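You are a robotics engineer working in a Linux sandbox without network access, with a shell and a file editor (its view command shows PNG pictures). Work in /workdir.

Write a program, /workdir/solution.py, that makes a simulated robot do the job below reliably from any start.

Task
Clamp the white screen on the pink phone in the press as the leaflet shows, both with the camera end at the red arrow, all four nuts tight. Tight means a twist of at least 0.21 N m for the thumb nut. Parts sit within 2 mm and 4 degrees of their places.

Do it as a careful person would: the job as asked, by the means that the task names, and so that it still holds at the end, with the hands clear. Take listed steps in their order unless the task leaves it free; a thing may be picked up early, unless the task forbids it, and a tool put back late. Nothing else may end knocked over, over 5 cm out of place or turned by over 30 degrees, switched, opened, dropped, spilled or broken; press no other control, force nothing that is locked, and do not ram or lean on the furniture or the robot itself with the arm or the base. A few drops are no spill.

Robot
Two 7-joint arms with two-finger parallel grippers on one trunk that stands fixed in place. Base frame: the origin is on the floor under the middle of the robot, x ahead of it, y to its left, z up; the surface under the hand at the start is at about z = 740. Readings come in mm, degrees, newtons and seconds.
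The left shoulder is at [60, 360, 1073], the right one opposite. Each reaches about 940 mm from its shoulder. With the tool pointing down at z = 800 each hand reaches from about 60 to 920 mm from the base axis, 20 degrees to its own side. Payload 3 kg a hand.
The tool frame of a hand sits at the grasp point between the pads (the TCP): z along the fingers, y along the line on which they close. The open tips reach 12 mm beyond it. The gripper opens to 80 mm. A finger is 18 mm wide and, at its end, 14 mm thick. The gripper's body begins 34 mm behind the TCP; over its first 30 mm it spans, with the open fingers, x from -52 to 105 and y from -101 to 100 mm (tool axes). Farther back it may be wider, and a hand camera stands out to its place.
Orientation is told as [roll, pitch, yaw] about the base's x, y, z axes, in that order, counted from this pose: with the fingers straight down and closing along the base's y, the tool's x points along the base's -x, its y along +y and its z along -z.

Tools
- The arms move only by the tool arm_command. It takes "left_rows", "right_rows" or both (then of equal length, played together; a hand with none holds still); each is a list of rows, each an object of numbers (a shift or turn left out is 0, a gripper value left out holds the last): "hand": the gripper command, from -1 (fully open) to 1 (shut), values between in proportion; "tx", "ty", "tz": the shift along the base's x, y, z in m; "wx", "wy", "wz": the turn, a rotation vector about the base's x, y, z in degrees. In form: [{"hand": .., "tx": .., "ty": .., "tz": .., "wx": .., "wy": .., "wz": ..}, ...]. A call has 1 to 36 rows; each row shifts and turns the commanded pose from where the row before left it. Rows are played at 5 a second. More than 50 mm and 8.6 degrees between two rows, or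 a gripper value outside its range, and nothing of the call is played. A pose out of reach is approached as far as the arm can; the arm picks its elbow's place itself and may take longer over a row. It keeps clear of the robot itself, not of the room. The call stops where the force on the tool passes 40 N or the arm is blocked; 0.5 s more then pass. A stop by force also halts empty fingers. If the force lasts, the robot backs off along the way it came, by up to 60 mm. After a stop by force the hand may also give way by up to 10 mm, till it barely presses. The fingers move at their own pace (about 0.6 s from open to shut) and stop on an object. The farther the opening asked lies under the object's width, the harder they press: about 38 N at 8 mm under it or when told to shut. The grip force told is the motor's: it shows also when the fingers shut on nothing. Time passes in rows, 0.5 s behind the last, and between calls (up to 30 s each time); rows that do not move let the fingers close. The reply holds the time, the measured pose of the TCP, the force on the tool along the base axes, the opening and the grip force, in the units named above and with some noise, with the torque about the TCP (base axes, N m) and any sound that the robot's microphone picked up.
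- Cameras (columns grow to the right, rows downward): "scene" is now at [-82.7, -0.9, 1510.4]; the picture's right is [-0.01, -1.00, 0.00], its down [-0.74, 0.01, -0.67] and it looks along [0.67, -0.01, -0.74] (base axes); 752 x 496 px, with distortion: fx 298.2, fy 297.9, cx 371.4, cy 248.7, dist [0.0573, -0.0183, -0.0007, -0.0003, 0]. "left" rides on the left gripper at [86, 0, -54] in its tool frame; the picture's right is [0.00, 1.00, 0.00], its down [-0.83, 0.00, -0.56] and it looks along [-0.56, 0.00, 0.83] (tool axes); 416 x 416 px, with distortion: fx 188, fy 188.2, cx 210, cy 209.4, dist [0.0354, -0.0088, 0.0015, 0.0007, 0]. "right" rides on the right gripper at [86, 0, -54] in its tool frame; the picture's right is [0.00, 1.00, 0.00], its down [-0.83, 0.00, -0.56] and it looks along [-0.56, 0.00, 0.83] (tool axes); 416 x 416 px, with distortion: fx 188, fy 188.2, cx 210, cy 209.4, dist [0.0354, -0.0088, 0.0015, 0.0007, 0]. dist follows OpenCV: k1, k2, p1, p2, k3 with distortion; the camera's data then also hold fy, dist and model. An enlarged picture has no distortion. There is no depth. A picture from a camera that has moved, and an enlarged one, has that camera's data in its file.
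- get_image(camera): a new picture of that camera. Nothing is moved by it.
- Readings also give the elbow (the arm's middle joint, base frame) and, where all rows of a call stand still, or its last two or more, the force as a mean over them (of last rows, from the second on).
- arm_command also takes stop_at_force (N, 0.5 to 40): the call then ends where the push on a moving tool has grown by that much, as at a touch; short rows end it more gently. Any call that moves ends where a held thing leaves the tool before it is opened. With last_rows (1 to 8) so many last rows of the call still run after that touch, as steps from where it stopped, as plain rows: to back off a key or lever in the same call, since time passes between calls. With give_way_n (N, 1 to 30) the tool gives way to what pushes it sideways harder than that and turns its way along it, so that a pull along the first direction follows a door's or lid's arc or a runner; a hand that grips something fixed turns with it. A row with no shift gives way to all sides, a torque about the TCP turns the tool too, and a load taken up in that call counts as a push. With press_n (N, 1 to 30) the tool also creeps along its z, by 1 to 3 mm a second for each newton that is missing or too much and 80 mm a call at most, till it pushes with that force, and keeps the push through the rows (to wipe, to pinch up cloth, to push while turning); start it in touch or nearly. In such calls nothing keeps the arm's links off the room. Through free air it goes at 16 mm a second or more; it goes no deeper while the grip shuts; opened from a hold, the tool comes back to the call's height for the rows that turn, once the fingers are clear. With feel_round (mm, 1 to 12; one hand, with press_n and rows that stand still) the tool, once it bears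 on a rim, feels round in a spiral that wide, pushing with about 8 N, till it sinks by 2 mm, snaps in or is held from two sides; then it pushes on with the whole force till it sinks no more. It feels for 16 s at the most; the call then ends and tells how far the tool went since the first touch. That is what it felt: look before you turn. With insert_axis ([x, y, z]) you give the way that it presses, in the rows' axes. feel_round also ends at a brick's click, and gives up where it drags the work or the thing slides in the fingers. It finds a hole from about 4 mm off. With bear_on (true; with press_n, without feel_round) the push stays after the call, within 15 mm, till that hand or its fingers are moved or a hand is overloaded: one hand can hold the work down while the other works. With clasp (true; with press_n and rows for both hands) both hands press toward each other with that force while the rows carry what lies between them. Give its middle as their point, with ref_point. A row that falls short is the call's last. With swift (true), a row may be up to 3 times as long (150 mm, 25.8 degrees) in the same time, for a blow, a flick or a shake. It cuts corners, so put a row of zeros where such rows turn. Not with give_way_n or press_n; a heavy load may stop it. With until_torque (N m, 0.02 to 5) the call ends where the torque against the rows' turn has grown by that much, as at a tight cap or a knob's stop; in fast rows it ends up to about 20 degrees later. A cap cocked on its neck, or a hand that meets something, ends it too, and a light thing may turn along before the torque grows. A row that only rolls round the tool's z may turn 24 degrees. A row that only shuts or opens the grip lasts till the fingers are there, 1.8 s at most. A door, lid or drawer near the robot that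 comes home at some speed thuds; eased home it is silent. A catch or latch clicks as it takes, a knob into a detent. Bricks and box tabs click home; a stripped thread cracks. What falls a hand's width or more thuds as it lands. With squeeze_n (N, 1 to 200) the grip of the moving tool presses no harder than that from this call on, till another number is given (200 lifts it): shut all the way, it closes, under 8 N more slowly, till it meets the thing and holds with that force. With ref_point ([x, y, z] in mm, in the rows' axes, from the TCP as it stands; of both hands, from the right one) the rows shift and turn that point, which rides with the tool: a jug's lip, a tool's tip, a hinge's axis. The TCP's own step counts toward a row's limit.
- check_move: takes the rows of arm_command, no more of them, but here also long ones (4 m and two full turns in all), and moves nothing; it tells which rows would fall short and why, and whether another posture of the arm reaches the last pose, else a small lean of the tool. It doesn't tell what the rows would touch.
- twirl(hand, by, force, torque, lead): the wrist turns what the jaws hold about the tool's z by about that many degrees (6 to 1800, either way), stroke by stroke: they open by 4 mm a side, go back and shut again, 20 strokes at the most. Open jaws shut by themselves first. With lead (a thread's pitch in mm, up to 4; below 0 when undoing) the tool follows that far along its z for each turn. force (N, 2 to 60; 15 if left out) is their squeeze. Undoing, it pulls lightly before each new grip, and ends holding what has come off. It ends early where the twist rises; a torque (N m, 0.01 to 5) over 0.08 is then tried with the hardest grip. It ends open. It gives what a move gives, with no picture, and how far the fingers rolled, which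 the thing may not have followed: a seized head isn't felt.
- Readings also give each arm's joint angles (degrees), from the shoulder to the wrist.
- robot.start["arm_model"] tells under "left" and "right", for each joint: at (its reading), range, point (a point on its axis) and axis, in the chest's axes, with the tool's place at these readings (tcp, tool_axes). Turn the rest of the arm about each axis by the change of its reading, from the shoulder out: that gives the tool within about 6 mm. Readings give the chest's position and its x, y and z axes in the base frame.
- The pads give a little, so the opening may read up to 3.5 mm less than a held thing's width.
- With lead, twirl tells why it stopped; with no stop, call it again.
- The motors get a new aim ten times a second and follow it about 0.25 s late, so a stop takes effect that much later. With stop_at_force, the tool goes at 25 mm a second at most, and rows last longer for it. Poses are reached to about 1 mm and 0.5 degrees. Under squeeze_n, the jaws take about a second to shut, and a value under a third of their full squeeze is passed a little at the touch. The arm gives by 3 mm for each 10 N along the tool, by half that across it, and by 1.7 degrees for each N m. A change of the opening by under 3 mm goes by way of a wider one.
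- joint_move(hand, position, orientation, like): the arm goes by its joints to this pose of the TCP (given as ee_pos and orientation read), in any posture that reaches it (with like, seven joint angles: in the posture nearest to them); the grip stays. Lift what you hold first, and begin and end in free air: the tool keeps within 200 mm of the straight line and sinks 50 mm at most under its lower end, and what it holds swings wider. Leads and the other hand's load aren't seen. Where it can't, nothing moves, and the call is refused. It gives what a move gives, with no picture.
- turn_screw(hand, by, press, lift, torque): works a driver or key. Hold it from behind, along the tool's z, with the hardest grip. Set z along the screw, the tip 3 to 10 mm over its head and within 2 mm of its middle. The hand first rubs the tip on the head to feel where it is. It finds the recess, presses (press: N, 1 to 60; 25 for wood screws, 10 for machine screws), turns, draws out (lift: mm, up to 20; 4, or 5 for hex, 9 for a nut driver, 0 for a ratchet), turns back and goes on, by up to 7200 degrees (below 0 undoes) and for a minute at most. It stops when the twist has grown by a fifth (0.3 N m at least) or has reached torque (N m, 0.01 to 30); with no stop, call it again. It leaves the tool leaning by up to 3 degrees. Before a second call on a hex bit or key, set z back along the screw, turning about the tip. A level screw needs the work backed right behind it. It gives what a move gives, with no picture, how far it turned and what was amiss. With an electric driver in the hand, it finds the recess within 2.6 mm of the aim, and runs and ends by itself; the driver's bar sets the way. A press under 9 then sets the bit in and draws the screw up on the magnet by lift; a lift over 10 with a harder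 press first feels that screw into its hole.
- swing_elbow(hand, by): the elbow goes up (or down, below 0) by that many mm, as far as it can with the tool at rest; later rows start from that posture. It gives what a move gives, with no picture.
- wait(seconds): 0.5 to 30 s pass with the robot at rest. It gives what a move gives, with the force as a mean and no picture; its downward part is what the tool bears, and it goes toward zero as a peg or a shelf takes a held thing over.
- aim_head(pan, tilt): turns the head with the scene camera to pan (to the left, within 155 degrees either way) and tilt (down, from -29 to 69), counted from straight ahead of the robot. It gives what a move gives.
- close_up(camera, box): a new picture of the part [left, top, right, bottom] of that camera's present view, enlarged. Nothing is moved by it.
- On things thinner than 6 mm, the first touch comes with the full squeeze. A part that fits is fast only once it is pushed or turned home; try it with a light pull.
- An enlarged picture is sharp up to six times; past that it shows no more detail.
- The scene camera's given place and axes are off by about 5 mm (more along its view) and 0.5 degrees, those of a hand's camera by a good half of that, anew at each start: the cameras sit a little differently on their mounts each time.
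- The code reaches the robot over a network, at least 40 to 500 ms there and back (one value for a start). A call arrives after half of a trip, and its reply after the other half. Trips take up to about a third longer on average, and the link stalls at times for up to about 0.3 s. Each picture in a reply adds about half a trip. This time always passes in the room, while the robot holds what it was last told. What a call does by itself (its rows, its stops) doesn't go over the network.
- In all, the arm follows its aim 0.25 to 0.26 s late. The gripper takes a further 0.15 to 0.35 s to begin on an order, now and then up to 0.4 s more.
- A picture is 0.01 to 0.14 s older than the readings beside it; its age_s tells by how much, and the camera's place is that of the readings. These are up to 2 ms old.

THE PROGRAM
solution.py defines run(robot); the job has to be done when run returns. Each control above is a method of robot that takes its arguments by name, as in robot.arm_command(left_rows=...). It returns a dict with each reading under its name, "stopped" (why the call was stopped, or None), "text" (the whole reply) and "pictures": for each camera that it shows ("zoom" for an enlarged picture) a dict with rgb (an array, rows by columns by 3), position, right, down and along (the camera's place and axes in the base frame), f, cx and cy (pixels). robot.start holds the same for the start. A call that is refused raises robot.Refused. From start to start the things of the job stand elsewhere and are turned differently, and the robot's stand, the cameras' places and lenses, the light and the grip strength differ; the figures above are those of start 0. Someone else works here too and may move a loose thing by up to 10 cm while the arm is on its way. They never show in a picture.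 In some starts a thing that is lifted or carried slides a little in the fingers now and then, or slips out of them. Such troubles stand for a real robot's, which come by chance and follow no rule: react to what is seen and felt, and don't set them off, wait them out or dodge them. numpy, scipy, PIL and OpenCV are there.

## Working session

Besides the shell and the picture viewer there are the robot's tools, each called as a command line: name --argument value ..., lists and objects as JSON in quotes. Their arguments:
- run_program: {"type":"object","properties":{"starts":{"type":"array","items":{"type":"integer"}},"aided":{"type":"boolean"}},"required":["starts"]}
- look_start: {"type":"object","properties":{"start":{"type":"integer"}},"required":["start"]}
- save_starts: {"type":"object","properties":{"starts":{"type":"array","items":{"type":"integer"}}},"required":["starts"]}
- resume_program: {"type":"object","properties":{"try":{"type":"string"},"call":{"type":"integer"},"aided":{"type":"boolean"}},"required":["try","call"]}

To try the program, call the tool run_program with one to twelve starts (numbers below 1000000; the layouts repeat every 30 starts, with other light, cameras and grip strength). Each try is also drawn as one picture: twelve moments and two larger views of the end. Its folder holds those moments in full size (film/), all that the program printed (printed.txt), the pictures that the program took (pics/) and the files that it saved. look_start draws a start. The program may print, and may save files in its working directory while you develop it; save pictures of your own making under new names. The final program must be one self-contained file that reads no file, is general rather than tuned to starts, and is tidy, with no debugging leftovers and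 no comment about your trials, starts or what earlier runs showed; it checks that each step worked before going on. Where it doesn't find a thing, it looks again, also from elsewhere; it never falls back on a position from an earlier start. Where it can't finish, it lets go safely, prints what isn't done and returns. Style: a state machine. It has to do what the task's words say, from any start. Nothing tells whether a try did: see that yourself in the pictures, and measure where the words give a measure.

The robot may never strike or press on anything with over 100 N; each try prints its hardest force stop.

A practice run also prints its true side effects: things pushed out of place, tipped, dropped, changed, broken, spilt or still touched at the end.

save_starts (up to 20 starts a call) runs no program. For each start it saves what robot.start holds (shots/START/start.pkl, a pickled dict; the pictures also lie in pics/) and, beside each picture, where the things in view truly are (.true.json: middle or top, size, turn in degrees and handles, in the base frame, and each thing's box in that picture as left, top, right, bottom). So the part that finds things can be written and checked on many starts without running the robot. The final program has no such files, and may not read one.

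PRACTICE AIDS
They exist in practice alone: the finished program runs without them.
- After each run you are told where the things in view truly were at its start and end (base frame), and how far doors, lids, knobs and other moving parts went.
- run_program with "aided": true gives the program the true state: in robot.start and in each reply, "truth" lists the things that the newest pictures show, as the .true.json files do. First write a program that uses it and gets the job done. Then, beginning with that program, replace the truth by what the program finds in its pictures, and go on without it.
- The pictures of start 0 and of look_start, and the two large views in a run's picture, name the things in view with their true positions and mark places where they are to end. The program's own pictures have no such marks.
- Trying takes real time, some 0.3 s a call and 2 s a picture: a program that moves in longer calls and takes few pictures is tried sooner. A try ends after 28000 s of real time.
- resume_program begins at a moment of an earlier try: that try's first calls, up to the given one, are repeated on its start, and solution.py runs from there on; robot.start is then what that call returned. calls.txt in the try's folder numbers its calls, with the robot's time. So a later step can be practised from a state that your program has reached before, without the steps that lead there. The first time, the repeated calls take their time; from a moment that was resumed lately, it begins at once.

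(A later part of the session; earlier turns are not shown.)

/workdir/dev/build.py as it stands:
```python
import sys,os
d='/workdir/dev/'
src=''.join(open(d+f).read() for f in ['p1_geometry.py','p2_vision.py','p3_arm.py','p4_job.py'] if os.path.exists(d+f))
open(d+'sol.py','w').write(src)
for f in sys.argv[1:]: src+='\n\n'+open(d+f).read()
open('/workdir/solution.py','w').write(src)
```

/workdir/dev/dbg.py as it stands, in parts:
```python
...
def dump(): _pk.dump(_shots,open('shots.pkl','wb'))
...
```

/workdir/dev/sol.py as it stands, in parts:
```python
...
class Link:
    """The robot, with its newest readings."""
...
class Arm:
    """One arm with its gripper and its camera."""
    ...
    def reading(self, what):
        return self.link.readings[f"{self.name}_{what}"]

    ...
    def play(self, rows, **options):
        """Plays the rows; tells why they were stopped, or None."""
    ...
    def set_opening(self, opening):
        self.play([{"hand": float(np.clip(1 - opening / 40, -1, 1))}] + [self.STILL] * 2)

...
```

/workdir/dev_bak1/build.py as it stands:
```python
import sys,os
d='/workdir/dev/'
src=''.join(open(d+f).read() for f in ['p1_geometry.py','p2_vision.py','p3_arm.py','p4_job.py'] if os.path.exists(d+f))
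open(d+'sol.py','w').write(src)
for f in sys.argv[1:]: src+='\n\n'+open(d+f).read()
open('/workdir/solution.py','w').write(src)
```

resume_program --try "018_start2" --call 322

```text
start 2: the program ran to its end; ended at 828 s after 25 calls; force stops 0; side effects: none; picture: runs/020_start2/film.png
truly, at the start (base frame, mm): corner stop middle [477.0, -237.0, 755.0], turned -43.0 degrees; corner stop middle [618.0, -69.0, 755.0], turned 9.0 degrees; corner stop middle [512.0, -25.0, 755.0], turned 34.0 degrees; corner stop middle [479.0, 25.0, 755.0], turned 68.0 degrees; black rubber pad middle [537.0, 199.0, 757.0], turned -90.0 degrees; pink phone body middle [637.0, 198.0, 759.0], turned -90.0 degrees; white phone screen middle [737.0, 198.0, 756.0], turned -90.0 degrees; red rubber pad middle [574.0, -237.0, 757.0], turned -88.0 degrees; pressure plate middle [669.0, -235.0, 760.0], turned -88.0 degrees; clamp bar middle [744.0, -232.0, 760.0], turned -88.0 degrees; clamp bar middle [799.0, -231.0, 760.0], turned -88.0 degrees; thumb nut middle [532.0, 22.0, 747.0], turned -92.0 degrees; thumb nut middle [602.0, 26.0, 747.0], turned -70.0 degrees; thumb nut middle [504.0, -93.0, 747.0], turned 40.0 degrees; thumb nut middle [572.0, -97.0, 747.0], turned -71.0 degrees; press parts board middle [674.0, -234.0, 747.0], turned -88.0 degrees
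truly, at the end (base frame, mm): corner stop middle [745.0, -85.0, 764.0], turned -90.0 degrees; corner stop middle [683.0, 44.0, 764.0], turned 90.0 degrees; corner stop middle [509.0, -27.0, 755.0], turned 32.0 degrees; corner stop middle [682.0, -85.0, 764.0], turned -179.0 degrees; black rubber pad middle [715.0, -20.0, 756.0], turned -91.0 degrees; pink phone body middle [714.0, -21.0, 763.0], turned -91.0 degrees; white phone screen middle [714.0, -21.0, 768.0], turned -91.0 degrees; red rubber pad middle [714.0, -20.0, 772.0], turned 90.0 degrees; pressure plate middle [713.0, -21.0, 779.0], turned 90.0 degrees; clamp bar middle [713.0, -50.0, 790.0], turned 0.0 degrees; clamp bar middle [714.0, 10.0, 790.0], turned 0.0 degrees; thumb nut middle [665.0, -51.0, 803.0], turned 45.0 degrees; thumb nut middle [602.0, 26.0, 747.0], turned -70.0 degrees; thumb nut middle [504.0, -93.0, 747.0], turned 40.0 degrees; thumb nut middle [572.0, -97.0, 747.0], turned -71.0 degrees; press base middle [714.0, -21.0, 775.0], turned -90.0 degrees
.4, 0.8, 0.8] Tz -0.04 w 36.7 0.0 j7 -161.8  
J [-11.5, 55.4, 47.1, 92.9, -48.5, 53.8, -161.8]
   arm_c r {'squeeze_n': 200} 784.7 [665.8, -50.3, 818.4] [0.2, 0.2, -144.9] F [-0.4, -0.7, 1.0] Tz 0.02 w 26.7 31.9 j7 -161.6  
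   arm_c r {'until_torque': 0.12} 788.0 [665.4, -50.2, 817.4] [0.1, 0.3, -67.2] F [-3.3, -1.0, 0.2] Tz -0.03 w 26.6 32.2 j7 93.6  
J [27.4, 41.9, -0.4, 95.9, 0.9, 42.1, 93.6] [-0.02, 0.02, -0.03]
   arm_c r  792.0 [665.4, -50.6, 817.4] [0.0, 0.1, -144.6] F [-0.5, 0.7, 0.2] Tz -0.05 w 36.7 0.2 j7 -161.8  
J [-12.0, 55.8, 47.8, 92.9, -49.0, 54.1, -161.8]
   arm_c r {'squeeze_n': 200} 793.3 [666.1, -50.0, 817.4] [-0.1, 0.2, -144.7] F [-2.3, 2.6, -0.8] Tz 0.02 w 27.1 32.3 j7 -161.8  
   arm_c r {'until_torque': 0.12} 796.6 [665.2, -50.1, 816.5] [0.0, 0.3, -67.1] F [-3.2, 1.9, -0.4] Tz 0.0 w 27.1 32.3 j7 93.9  
J [27.1, 42.0, 0.0, 95.9, 0.4, 42.1, 93.9] [-0.06, 0.16, 0.0]
   arm_c r  800.6 [666.1, -50.7, 816.2] [0.2, 0.2, -144.6] F [0.1, -0.1, -0.3] Tz 0.0 w 37.3 0.1 j7 -161.5  
J [-12.0, 56.1, 47.8, 92.7, -49.5, 54.2, -161.5]
   arm_c r {'squeeze_n': 15} 802.3 [666.0, -50.2, 816.4] [0.1, 0.1, -144.8] F [-1.3, -0.4, 0.9] Tz 0.01 w 26.8 12.9 j7 -161.5  
   arm_c r {'until_torque': 0.12} 805.7 [665.7, -51.4, 815.2] [0.2, 0.0, -67.1] F [-0.9, -2.7, 0.1] Tz -0.01 w 25.7 12.6 j7 94.1  
J [27.0, 42.1, 0.0, 95.9, -0.1, 41.9, 94.1] [0.01, 0.0, -0.01]
   arm_c r  809.7 [665.9, -50.7, 814.9] [0.2, 0.1, -144.8] F [0.4, -0.8, 0.1] Tz 0.04 w 36.7 0.1 j7 -161.4  
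J [-11.9, 56.2, 47.7, 92.7, -49.5, 54.2, -161.4]
   arm_c r {'squeeze_n': 15} 811.3 [665.7, -50.3, 815.0] [0.2, 0.1, -144.8] F [0.2, -0.3, -0.9] Tz 0.03 w 27.1 15.6 j7 -161.3  
   arm_c r {'until_torque': 0.12} 814.6 [665.0, -49.5, 813.9] [-0.2, 0.3, -67.1] F [-6.3, 0.3, -0.9] Tz -0.04 w 25.5 16.0 j7 94.0  
J [26.9, 42.4, 0.2, 95.5, 0.2, 42.2, 94.0] [0.03, -0.01, -0.04]
   arm_c r  818.7 [666.6, -50.4, 814.2] [0.2, 0.1, -144.8] F [-1.0, -0.1, -0.5] Tz 0.01 w 36.6 0.1 j7 -161.7  
J [-11.4, 56.0, 47.1, 92.5, -48.9, 53.9, -161.7]
   arm_c r {'squeeze_n': 15} 820.5 [666.3, -49.9, 814.3] [0.1, 0.1, -144.9] F [-0.4, 0.6, 0.5] Tz -0.03 w 27.0 12.3 j7 -161.6  
   arm_c r {'until_torque': 0.12} 823.8 [664.9, -49.6, 812.9] [-0.1, 0.2, -67.3] F [-5.9, 0.3, 0.5] Tz 0.02 w 25.7 15.5 j7 94.0  
J [27.6, 42.5, -0.5, 95.5, 0.8, 42.0, 94.0] [0.0, -0.06, 0.02]
   arm_c r  828.0 [665.7, -49.6, 813.2] [0.1, 0.1, -144.8] F [0.1, 0.2, 0.0] Tz 0.02 w 36.6 0.1 j7 -161.7  
J [-11.1, 55.9, 46.7, 92.6, -48.6, 53.6, -161.7]
```

```bash
cd /workdir; tail -2 runs/020_start2/calls.txt; grep -E '^# (check|seated|held) ' runs/018_start2/printed.txt | head -12 | cut -c1-120; cd dev; cat > x7.py <<'E'
def run(robot):
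    link=Link(robot); arm=Arm(link,'right')
    arm.play([arm.STILL])
    def roll(angle,sink,step=23.5):
        n=math.ceil(abs(angle)/step)
        return [dict(wz=angle/n,tz=-sink/n/1000)]*n
    arm.play([{'hand':1}],squeeze_n=15)
    st=arm.play(roll(-240,0.7,8),until_torque=0.1)
    arm.play([arm.STILL]*3)
    arm.play([{'hand':1},arm.STILL],squeeze_n=200)
    for k in range(14):
        arm.play([dict(wz=-3)]+[arm.STILL]*3)
        if abs(arm.reading('ft_torque')[2])>0.42: break
    arm.play([arm.STILL]*10)
    arm.set_opening(36.7)
    arm.play([arm.STILL]*5)
    arm.play([{'hand':1},arm.STILL])
    for k in range(8):
        arm.play([dict(wz=-1)]+[arm.STILL]*3)
        if abs(arm.reading('ft_torque')[2])>0.45: break
    arm.set_opening(36.7)
    dump()
E
python3 build.py dbg.py x7.py
```

```text
346 823.8 s arm_command
347 828.0 s arm_command
# held corner stop [0.7 0.1 0.2] yaw 1.8 tilt 0.5 q1.00
# seated [0.3 0.5 0.5] yaw 1.1 tilt 0.8 
# check corner stop [0.1 0.6 0. ] yaw -0.2 tilt 0.0 q0.88
# held corner stop [-0.6  0.4  0.2] yaw -0.6 tilt 0.6 q1.00
# seated [-1.5  1.2  0.5] yaw -0.5 tilt 0.7 
# check corner stop [-1.3  0.5  0. ] yaw -0.5 tilt 0.0 q0.67
# held corner stop [-0.2  0.8  1. ] yaw -1.0 tilt 0.4 q0.96
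# seated [-0.   0.7  1.2] yaw -1.0 tilt 1.0 
# check corner stop [ 0.2 -0.2  0. ] yaw -0.1 tilt 0.0 q0.65
# held corner stop [ 0.5 -1.1  2.2] yaw 1.1 tilt 2.3 q0.69
# seated [ 1.  -0.1  0.8] yaw 0.9 tilt 0.8 
# check corner stop [0.  0.3 0. ] yaw -0.3 tilt 0.0 q0.90
```

View /workdir/runs/020_start2/film.png

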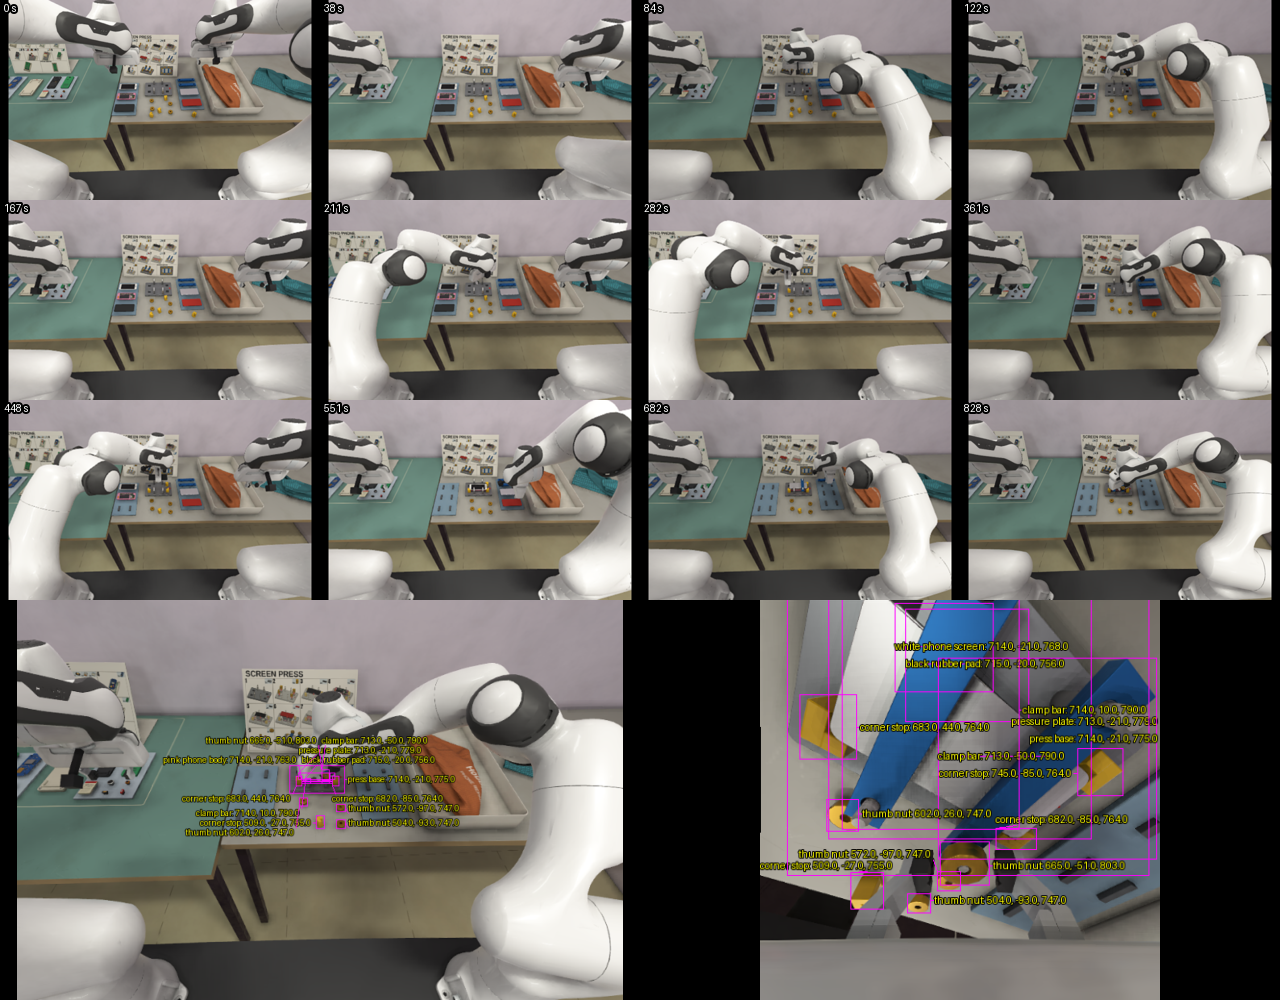

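resume_program --try "020_start2" --call 347

```text
start 2: the program ran to its end; ended at 880 s after 30 calls; force stops 0; side effects: none; picture: runs/021_start2/film.png
truly, at the start (base frame, mm): corner stop middle [477.0, -237.0, 755.0], turned -43.0 degrees; corner stop middle [618.0, -69.0, 755.0], turned 9.0 degrees; corner stop middle [512.0, -25.0, 755.0], turned 34.0 degrees; corner stop middle [479.0, 25.0, 755.0], turned 68.0 degrees; black rubber pad middle [537.0, 199.0, 757.0], turned -90.0 degrees; pink phone body middle [637.0, 198.0, 759.0], turned -90.0 degrees; white phone screen middle [737.0, 198.0, 756.0], turned -90.0 degrees; red rubber pad middle [574.0, -237.0, 757.0], turned -88.0 degrees; pressure plate middle [669.0, -235.0, 760.0], turned -88.0 degrees; clamp bar middle [744.0, -232.0, 760.0], turned -88.0 degrees; clamp bar middle [799.0, -231.0, 760.0], turned -88.0 degrees; thumb nut middle [532.0, 22.0, 747.0], turned -92.0 degrees; thumb nut middle [602.0, 26.0, 747.0], turned -70.0 degrees; thumb nut middle [504.0, -93.0, 747.0], turned 40.0 degrees; thumb nut middle [572.0, -97.0, 747.0], turned -71.0 degrees; press parts board middle [674.0, -234.0, 747.0], turned -88.0 degrees
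truly, at the end (base frame, mm): corner stop middle [683.0, 44.0, 764.0], turned 90.0 degrees; corner stop middle [509.0, -27.0, 755.0], turned 32.0 degrees; black rubber pad middle [715.0, -20.0, 756.0], turned -91.0 degrees; pink phone body middle [714.0, -21.0, 763.0], turned -91.0 degrees; white phone screen middle [714.0, -21.0, 768.0], turned -91.0 degrees; red rubber pad middle [714.0, -20.0, 772.0], turned 90.0 degrees; pressure plate middle [713.0, -20.0, 779.0], turned 90.0 degrees; clamp bar middle [713.0, -50.0, 790.0], turned 0.0 degrees; clamp bar middle [714.0, 10.0, 790.0], turned 0.0 degrees; thumb nut middle [665.0, -50.0, 802.0], turned 136.0 degrees; thumb nut middle [602.0, 26.0, 747.0], turned -70.0 degrees; thumb nut middle [504.0, -93.0, 747.0], turned 40.0 degrees; thumb nut middle [572.0, -97.0, 747.0], turned -71.0 degrees; press base middle [714.0, -21.0, 775.0], turned -90.0 degrees; press parts board middle [674.0, -234.0, 747.0], turned -88.0 degrees; phone parts board middle [637.0, 198.0, 747.0], turned -90.0 degrees
n': 200} 842.5 [665.8, -50.9, 811.9] [0.0, 0.0, -24.8] F [-0.6, -1.9, -2.4] Tz 0.07 w 25.1 30.8 j7 56.1  
   arm_c r  844.1 [665.8, -51.0, 811.9] [0.0, 0.0, -27.8] F [-1.0, -2.5, -1.5] Tz 0.03 w 25.1 31.2 j7 58.7  
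   arm_c r  845.6 [665.7, -51.0, 811.9] [0.0, 0.0, -31.0] F [-0.4, -0.9, -2.4] Tz -0.06 w 25.1 30.8 j7 61.6  
   arm_c r  847.1 [665.7, -51.0, 811.9] [0.0, 0.0, -33.7] F [-0.1, 0.5, -3.1] Tz 0.07 w 25.1 31.2 j7 64.0  
   arm_c r  848.6 [665.7, -51.1, 811.9] [0.0, 0.0, -36.9] F [-0.5, 0.5, -3.0] Tz 0.03 w 25.1 31.3 j7 66.8  
   arm_c r  850.2 [665.7, -51.1, 811.9] [0.0, 0.0, -39.8] F [0.0, 0.9, -3.2] Tz 0.05 w 25.1 31.2 j7 69.4  
   arm_c r  851.7 [665.7, -51.1, 811.8] [0.0, 0.0, -42.9] F [0.4, -2.9, -3.4] Tz 0.05 w 25.1 31.2 j7 72.1  
   arm_c r  853.2 [665.6, -51.1, 811.8] [0.0, 0.0, -45.6] F [-3.8, -4.1, -0.6] Tz 0.11 w 25.1 31.4 j7 74.5  
   arm_c r  854.8 [665.6, -51.1, 811.8] [0.0, 0.1, -48.6] F [0.0, -2.6, -3.1] Tz 0.12 w 25.1 31.3 j7 77.1  
   arm_c r  856.3 [665.6, -51.1, 811.9] [-0.2, 0.1, -51.5] F [-3.0, -4.9, -0.7] Tz 0.09 w 25.2 31.9 j7 79.7  
   arm_c r  857.9 [665.6, -51.1, 811.9] [-0.2, 0.1, -54.3] F [-0.7, -4.8, -3.2] Tz 0.12 w 25.2 31.2 j7 82.1  
   arm_c r  859.4 [665.9, -51.0, 812.1] [-0.2, -0.1, -57.6] F [-4.6, -4.1, -2.3] Tz 0.19 w 25.2 31.3 j7 85.1  
   arm_c r  860.9 [665.9, -51.0, 812.2] [-0.2, 0.1, -60.3] F [-4.5, -5.5, -2.0] Tz 0.2 w 25.2 30.9 j7 87.4  
   arm_c r  862.5 [665.9, -51.0, 812.3] [-0.4, 0.0, -63.2] F [-4.8, -6.1, -1.0] Tz 0.41 w 25.2 30.9 j7 90.0  
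   arm_c r  864.0 [665.9, -51.0, 812.4] [-0.3, 0.1, -66.2] F [-5.4, -4.9, -0.3] Tz 0.39 w 25.2 31.5 j7 92.5  
   arm_c r  866.8 [665.8, -50.9, 812.6] [-0.2, 0.1, -66.4] F [-3.1, -3.5, -3.3] Tz 0.1 w 25.2 31.3 j7 92.7  
   arm_c r  870.1 [665.6, -50.9, 810.5] [-0.2, 0.1, -66.7] F [-0.4, 0.6, 0.1] Tz 0.01 w 36.3 0.1 j7 93.0  
   arm_c r  871.8 [665.7, -50.8, 810.7] [-0.1, 0.1, -66.7] F [0.4, -0.5, -0.2] Tz 0.01 w 36.3 0.1 j7 93.0  
   arm_c r  873.3 [665.7, -50.8, 810.7] [-0.1, 0.1, -66.5] F [-1.5, -0.8, 2.9] Tz 0.2 w 25.5 31.7 j7 92.8  
   arm_c r  874.8 [665.7, -50.8, 810.8] [-0.3, 0.0, -67.3] F [-2.5, -2.6, -3.0] Tz 0.31 w 25.5 32.3 j7 93.6  
   arm_c r  876.4 [665.7, -50.9, 810.9] [0.0, -0.1, -68.3] F [-4.6, -1.5, -1.0] Tz 0.42 w 25.3 31.6 j7 94.6  
   arm_c r  877.9 [665.7, -50.9, 810.9] [0.0, 0.2, -69.3] F [-5.1, -1.8, -2.1] Tz 0.48 w 25.5 32.6 j7 95.2  
   arm_c r  880.3 [665.7, -50.9, 811.0] [0.0, 0.2, -69.0] F [0.1, 0.0, 0.4] Tz -0.05 w 36.4 0.0 j7 94.9
```

```bash
cd /workdir; head -8 runs/021_start2/printed.txt | cut -c1-200; grep -nE "twirl" runs/01[34]_start0/printed.txt | cut -c1-330 | tail -8
```

```text
   arm_c r  829.6 [666.1, -50.5, 812.4] [0.2, 0.3, -145.0] F [0.0, 0.5, -0.4] Tz 0.01 w 36.7 0.0 j7 -161.6  
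   arm_c r {'squeeze_n': 15} 831.4 [665.9, -50.2, 812.4] [0.2, 0.3, -145.0] F [0.7, -0.8, 0.2] Tz 0.0 w 27.0 15.6 j7 -161.6  
   arm_c r {'until_torque': 0.1} 838.9 [665.8, -50.9, 811.9] [0.0, 0.0, -24.8] F [0.9, -0.9, 0.2] Tz -0.03 w 25.7 14.5 j7 56.1  
   arm_c r  840.2 [665.8, -50.9, 811.9] [0.0, 0.0, -24.8] F [-0.9, -2.9, -0.2] Tz 0.02 w 25.7 15.5 j7 56.1  
   arm_c r {'squeeze_n': 200} 842.5 [665.8, -50.9, 811.9] [0.0, 0.0, -24.8] F [-0.6, -1.9, -2.4] Tz 0.07 w 25.1 30.8 j7 56.1  
   arm_c r  844.1 [665.8, -51.0, 811.9] [0.0, 0.0, -27.8] F [-1.0, -2.5, -1.5] Tz 0.03 w 25.1 31.2 j7 58.7  
   arm_c r  845.6 [665.7, -51.0, 811.9] [0.0, 0.0, -31.0] F [-0.4, -0.9, -2.4] Tz -0.06 w 25.1 30.8 j7 61.6  
   arm_c r  847.1 [665.7, -51.0, 811.9] [0.0, 0.0, -33.7] F [-0.1, 0.5, -3.1] Tz 0.07 w 25.1 31.2 j7 64.0  
runs/013_start0/printed.txt:72:   twirl r {'by': 360, 'lead': 1.25} 377.4 [666.7, -50.3, 818.1] [0.4, -1.5, 48.5] F [0.2, -0.9, -0.1] Tz 0.01 w 40.5 0.0 j7 -19.9  ['fingers rolled: 360.0', 'strokes: 4']
runs/014_start0/printed.txt:43:   twirl r {'by': 1080, 'lead': 1.25} 413.1 [667.1, -50.0, 815.2] [-0.5, 0.1, -94.3] F [-0.1, -0.4, -0.4] Tz 0.02 w 42.8 0.0 j7 110.6  ['fingers rolled: 1070.0', 'strokes: 7']
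runs/014_start0/printed.txt:47:   twirl r {'by': 1080, 'lead': 1.25} 477.5 [666.7, -50.5, 813.0] [-0.6, 0.7, -95.4] F [-0.7, 0.8, -0.3] Tz 0.0 w 42.2 0.0 j7 112.1  ['fingers rolled: 900.0', 'strokes: 6']
runs/014_start0/printed.txt:51:   twirl r {'by': 1080, 'lead': 1.25} 528.5 [666.5, -50.5, 813.1] [0.0, -0.7, 77.5] F [-0.7, 0.4, 0.7] Tz 0.02 w 43.2 0.1 j7 -40.9 it turns too hard, or the strokes slip, at about 0.46 N m ['fingers rolled: 249.0', 'strokes: 6', 'stopped: it turns too hard, or the strokes slip, at about 0.46 N m']
runs/014_start0/printed.txt:55:   twirl r {'by': 360, 'lead': 1.25, 'torque': 0.3} 594.0 [666.8, -50.4, 812.5] [-0.3, -0.7, 166.3] F [-0.8, 0.1, -0.1] Tz -0.01 w 40.5 0.2 j7 -121.3 the twist at the wrist rose to the torque asked for ['fingers rolled: 322.0', 'strokes: 8', 'stopped: the twist at the wrist rose to the torque asked
```

```bash
cd /workdir/dev; cat > x7.py <<'E'
def run(robot):
    link=Link(robot); arm=Arm(link,'right')
    Link.call=_call
    def roll(angle,sink,step=23.5):
        n=math.ceil(abs(angle)/step)
        return [dict(wz=angle/n,tz=-sink/n/1000)]*n
    def show(tag):
        tz=[arm.reading('ft_torque')[2]]
        r=robot.get_image(camera='right')
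        n=[t for t in r['truth'] if 'nut' in t['name'] and t['centre'][2]>790]
        print(tag,arm.reading('orientation')[2],'Tz',tz,r.get('right_ft_torque'),'w',arm.opening,[(t['centre'][2],t['yaw']) for t in n], [k for k in n[0] if k not in('name','centre','yaw')] if tag=='0' else '')
    arm.play([arm.STILL]); show('0')
    arm.play([{'hand':1}],squeeze_n=200)
    st=arm.play(roll(-200,0.7,20),until_torque=0.15); show(f'fast {st}')
    st=arm.play(roll(-72,0.2,2),until_torque=0.15); show(f'slow {st}')
    for k in range(3):
        arm.set_opening(36.7); show('open')
        arm.play(roll(30,0)+[arm.STILL]);
        arm.play([{'hand':1},arm.STILL]); show('shut')
        st=arm.play(roll(-36,0,1),until_torque=[.3,.3,.45][k]); show(f'until {st}')
    arm.set_opening(36.7); show('open')
    arm.play(roll(60,0)+[arm.STILL]);
    arm.play([{'hand':1},arm.STILL]); show('shut')
    for k in range(12):
        arm.play([dict(wz=-3),arm.STILL]); show('step')
    arm.set_opening(36.7); show('open')
E
python3 build.py dbg.py x7.py
```

```text
(no output)
```

resume_program --try "020_start2" --call 347 --aided true

```text
start 2: the program ran to its end; ended at 905 s after 62 calls; force stops 0; side effects: none; picture: runs/022_start2/film.png
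truly, at the start (base frame, mm): corner stop middle [477.0, -237.0, 755.0], turned -43.0 degrees; corner stop middle [618.0, -69.0, 755.0], turned 9.0 degrees; corner stop middle [512.0, -25.0, 755.0], turned 34.0 degrees; corner stop middle [479.0, 25.0, 755.0], turned 68.0 degrees; black rubber pad middle [537.0, 199.0, 757.0], turned -90.0 degrees; pink phone body middle [637.0, 198.0, 759.0], turned -90.0 degrees; white phone screen middle [737.0, 198.0, 756.0], turned -90.0 degrees; red rubber pad middle [574.0, -237.0, 757.0], turned -88.0 degrees; pressure plate middle [669.0, -235.0, 760.0], turned -88.0 degrees; clamp bar middle [744.0, -232.0, 760.0], turned -88.0 degrees; clamp bar middle [799.0, -231.0, 760.0], turned -88.0 degrees; thumb nut middle [532.0, 22.0, 747.0], turned -92.0 degrees; thumb nut middle [602.0, 26.0, 747.0], turned -70.0 degrees; thumb nut middle [504.0, -93.0, 747.0], turned 40.0 degrees; thumb nut middle [572.0, -97.0, 747.0], turned -71.0 degrees; press parts board middle [674.0, -234.0, 747.0], turned -88.0 degrees
truly, at the end (base frame, mm): corner stop middle [744.0, -85.0, 764.0], turned -90.0 degrees; corner stop middle [683.0, 43.0, 764.0], turned 90.0 degrees; corner stop middle [509.0, -27.0, 755.0], turned 32.0 degrees; corner stop middle [682.0, -85.0, 764.0], turned -179.0 degrees; black rubber pad middle [715.0, -20.0, 756.0], turned -91.0 degrees; pink phone body middle [714.0, -21.0, 763.0], turned -91.0 degrees; white phone screen middle [714.0, -21.0, 768.0], turned -91.0 degrees; red rubber pad middle [714.0, -20.0, 772.0], turned 90.0 degrees; pressure plate middle [713.0, -21.0, 779.0], turned 90.0 degrees; clamp bar middle [712.0, -50.0, 790.0], turned 0.0 degrees; clamp bar middle [714.0, 9.0, 790.0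], turned 0.0 degrees; thumb nut middle [665.0, -51.0, 802.0], turned 134.0 degrees; thumb nut middle [602.0, 26.0, 747.0], turned -70.0 degrees; thumb nut middle [504.0, -93.0, 747.0], turned 40.0 degrees; thumb nut middle [572.0, -97.0, 747.0], turned -71.0 degrees; press base middle [713.0, -21.0, 775.0], turned -90.0 degrees
0 -145.0 Tz [0.01] None w 36.7 [(803.0, 46.0)] ['size', 'tilt', 'foot_top_z']
fast None 15.0 Tz [-0.03] None w 25.5 [(803.0, -143.0)] 
slow stopped in row 32 (right hand): the torque grew by the amount asked; the commanded pose is now the measured one -47.2 Tz [-0.12] None w 25.5 [(802.0, 154.0)] 
open -46.9 Tz [0.03] None w 36.5 [(802.0, 155.0)] 
shut -16.8 Tz [0.07] None w 26.9 [(802.0, 155.0)] 
until stopped in row 12 (right hand): the torque grew by the amount asked; the commanded pose is now the measured one -27.7 Tz [0.01] None w 26.9 [(802.0, 145.0)] 
open -27.7 Tz [0.0] None w 36.7 [(802.0, 145.0)] 
shut 2.4 Tz [0.01] None w 26.9 [(802.0, 145.0)] 
until stopped in row 17 (right hand): the torque grew by the amount asked; the commanded pose is now the measured one -12.9 Tz [-0.02] None w 25.5 [(802.0, 144.0)] 
open -12.9 Tz [-0.01] None w 36.3 [(802.0, 144.0)] 
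shut 17.4 Tz [0.06] None w 26.6 [(802.0, 144.0)] 
until None -17.9 Tz [0.36] None w 25.3 [(802.0, 141.0)] 
open -18.1 Tz [-0.04] None w 36.6 [(802.0, 141.0)] 
shut 41.4 Tz [-0.19] None w 26.8 [(802.0, 141.0)] 
step 38.4 Tz [-0.04] None w 26.4 [(802.0, 141.0)] 
step 35.4 Tz [-0.02] None w 26.3 [(802.0, 141.0)] 
step 32.2 Tz [-0.05] None w 25.5 [(802.0, 141.0)] 
step 29.6 Tz [0.19] None w 25.4 [(802.0, 141.0)] 
step 26.9 Tz [0.42] None w 25.4 [(802.0, 140.0)] 
step 24.2 Tz [0.28] None w 25.4 [(802.0, 138.0)] 
step 21.2 Tz [0.61] None w 25.4 [(802.0, 136.0)] 
step 18.0 Tz [0.56] None w 25.9 [(802.0, 135.0)] 
step 14.9 Tz [0.32] None w 26.2 [(802.0, 134.0)] 
step 12.1 Tz [0.43] None w 26.5 [(802.0, 134.0)] 
step 8.9 Tz [0.36] None w 26.7 [(802.0, 134.0)] 
step 5.8 Tz [0.35] None w 26.8 [(802.0, 134.0)] 
open 5.2 Tz [0.0] None w 36.8 [(802.0, 134.0)]
```

```bash
cd /workdir; cat runs/022_start2/printed.txt | sed 's/stopped in //; s/; the comm.*//' | cut -c1-220
```

```text
0 -145.0 Tz [0.01] None w 36.7 [(803.0, 46.0)] ['size', 'tilt', 'foot_top_z']
fast None 15.0 Tz [-0.03] None w 25.5 [(803.0, -143.0)] 
slow row 32 (right hand): the torque grew by the amount asked
open -46.9 Tz [0.03] None w 36.5 [(802.0, 155.0)] 
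shut -16.8 Tz [0.07] None w 26.9 [(802.0, 155.0)] 
until row 12 (right hand): the torque grew by the amount asked
open -27.7 Tz [0.0] None w 36.7 [(802.0, 145.0)] 
shut 2.4 Tz [0.01] None w 26.9 [(802.0, 145.0)] 
until row 17 (right hand): the torque grew by the amount asked
open -12.9 Tz [-0.01] None w 36.3 [(802.0, 144.0)] 
shut 17.4 Tz [0.06] None w 26.6 [(802.0, 144.0)] 
until None -17.9 Tz [0.36] None w 25.3 [(802.0, 141.0)] 
open -18.1 Tz [-0.04] None w 36.6 [(802.0, 141.0)] 
shut 41.4 Tz [-0.19] None w 26.8 [(802.0, 141.0)] 
step 38.4 Tz [-0.04] None w 26.4 [(802.0, 141.0)] 
step 35.4 Tz [-0.02] None w 26.3 [(802.0, 141.0)] 
step 32.2 Tz [-0.05] None w 25.5 [(802.0, 141.0)] 
step 29.6 Tz [0.19] None w 25.4 [(802.0, 141.0)] 
step 26.9 Tz [0.42] None w 25.4 [(802.0, 140.0)] 
step 24.2 Tz [0.28] None w 25.4 [(802.0, 138.0)] 
step 21.2 Tz [0.61] None w 25.4 [(802.0, 136.0)] 
step 18.0 Tz [0.56] None w 25.9 [(802.0, 135.0)] 
step 14.9 Tz [0.32] None w 26.2 [(802.0, 134.0)] 
step 12.1 Tz [0.43] None w 26.5 [(802.0, 134.0)] 
step 8.9 Tz [0.36] None w 26.7 [(802.0, 134.0)] 
step 5.8 Tz [0.35] None w 26.8 [(802.0, 134.0)] 
open 5.2 Tz [0.0] None w 36.8 [(802.0, 134.0)] 
```

```bash
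cd /workdir; cat runs/018_start*/printed.txt | grep -oE "\['[^']*'.*\]$" | grep -v 'fingers rolled' | sed -E 's/[0-9]+(\.[0-9]+)?/N/g' | sort | uniq -c | sort -rn | head -8 | cut -c1-330; grep -n -B3 'did not get where' runs/018_start2/printed.txt | tail -9 | cut -c1-260; cat dev/t_plan.py
```

```text
    237 ['stops so far: N, the hardest at N N']
      3 ['the right tool went since the first touch: [-N, -N, -N]', 'stopped in row N (right hand): it sank and bears again, or is held from two sides; the commanded pose is now the measured one']
      3 ['the left tool went since the first touch: [-N, N, N]', 'stopped in row N (left hand): it sank and bears again, or is held from two sides; the commanded pose is now the measured one']
      2 ['the right tool went since the first touch: [-N, -N, N]', 'stopped in row N (right hand): it sank and bears again, or is held from two sides; the commanded pose is now the measured one']
      2 ['the left tool went since the first touch: [-N, N, -N]', 'stopped in row N (left hand): it sank and bears again, or is held from two sides; the commanded pose is now the measured one']
      2 ['stops so far: N, the hardest at N N', 'stopped in row N (left hand): the force on the tool passed its limit at N N (the readings are from after the stop); the commanded pose is now the measured one']
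      2 ['stops so far: N, the hardest at N N', "stopped in row N (right hand): the force on the tool changed by as much as was asked; the commanded pose now lies on the row's line, as far along as the tool got"]
      1 ['the right tool went since the first touch: [N, N, N]', 'stops so far: N, the hardest at N N', 'stopped in row N (right hand): it sank and bears again, or is held from two sides; the commanded pose is now the measured one']
662-== tighten [2765s real, 122 cpu]
663-   arm_c l  1754.3 [760.6, 11.6, 862.9] [0.0, -0.3, 21.2] F [0.3, 0.3, 0.5] Tz -0.02 w 36.5 0.0 j7 45.7  
664-   arm_c l  1755.8 [761.7, -40.0, 863.2] [0.0, -0.2, 3.8] F [0.8, -0.2, -0.9] Tz 0.01 w 36.5 0.1 j7 33.1  
665:Setback in TIGHTEN: the left hand did not get where it was sent (None)
--
667-== finish [2768s real, 122 cpu]
668-Not done: 4 x thumb nut not tight
669-   arm_c l  1757.1 [760.6, -38.3, 916.1] [0.1, -0.2, 3.9] F [0.1, 0.0, 0.5] Tz 0.0 w 36.5 0.1 j7 33.4  
670:Setback in FINISH: the left hand did not get where it was sent (None)
import sys,time,json,geo,sol
from sol import *
from t_scene import truth
class R: pass
NAMES={'corner stop':'corner stop','black rubber pad':'black pad','pink phone body':'phone','white phone screen':'screen','red rubber pad':'red pad','pressure plate':'pressure plate','clamp bar':'clamp bar','thumb nut':'thumb nut'}
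PRESS_AT={0:(715,-20,879,-42,-10),1:(677,30,853,-4,-11.7),2:(723,-14,873,45,-1.5),3:(673,32,846,11,3.3),4:(623,37,798,98,-7.2),5:(616,-122,764,-192,-2),6:(669,-81,823,-82,-2.8),7:(667,-82,804,-67,-11),8:(712,-64,881,-123,-10),9:(618,-16,740,-3,-.5)}
import pickle
for s in eval(sys.argv[1]):
    r=R(); r.start=pickle.load(open(f'/workdir/shots/{s}/start.pkl','rb')); job=Job(r); b=job.bench
    v=View(geo.load(f'007_start{s}')[1]); x,y,lx,ly,lyaw=PRESS_AT[s]
    b.press=Pose.level(x,y,754,-90); b.leaflet=Pose.level(lx,ly,740,lyaw)
    b.loose=job.find_loose(v,b.press.p-60*X,440,list(SHAPES),b.support_heights[:1]); b.homes=[Part(p.name,p.pose) for p in b.loose]
    t0=time.time(); o=[]
    for a in job.arms: a.parked=True
    while b.open_seats():
        try: st=job.choose()
        except Setback as e: o.append(str(e)); break
        if st is not State.APPROACH: o.append(st.name); break
        p=job.plan; t=p.part.pose*p.grip
        for a in job.arms: a.parked=a is not p.arm
        o.append(f"{p.part.name.split()[-1][:4]} {p.arm.name[0]}{p.cost:.1f}"+(f" L{np.linalg.norm(yaw_and_lean(t)[1]):.0f}" if np.linalg.norm(yaw_and_lean(t)[1])>1 else '')+(' REST' if p.rest else ''))
        if p.rest: p.part.pose=p.rest
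        else: b.loose.remove(p.part); b.filled[p.seat]=p.seat.pose
    print(s,round(time.time()-t0),'|'.join(o))
```

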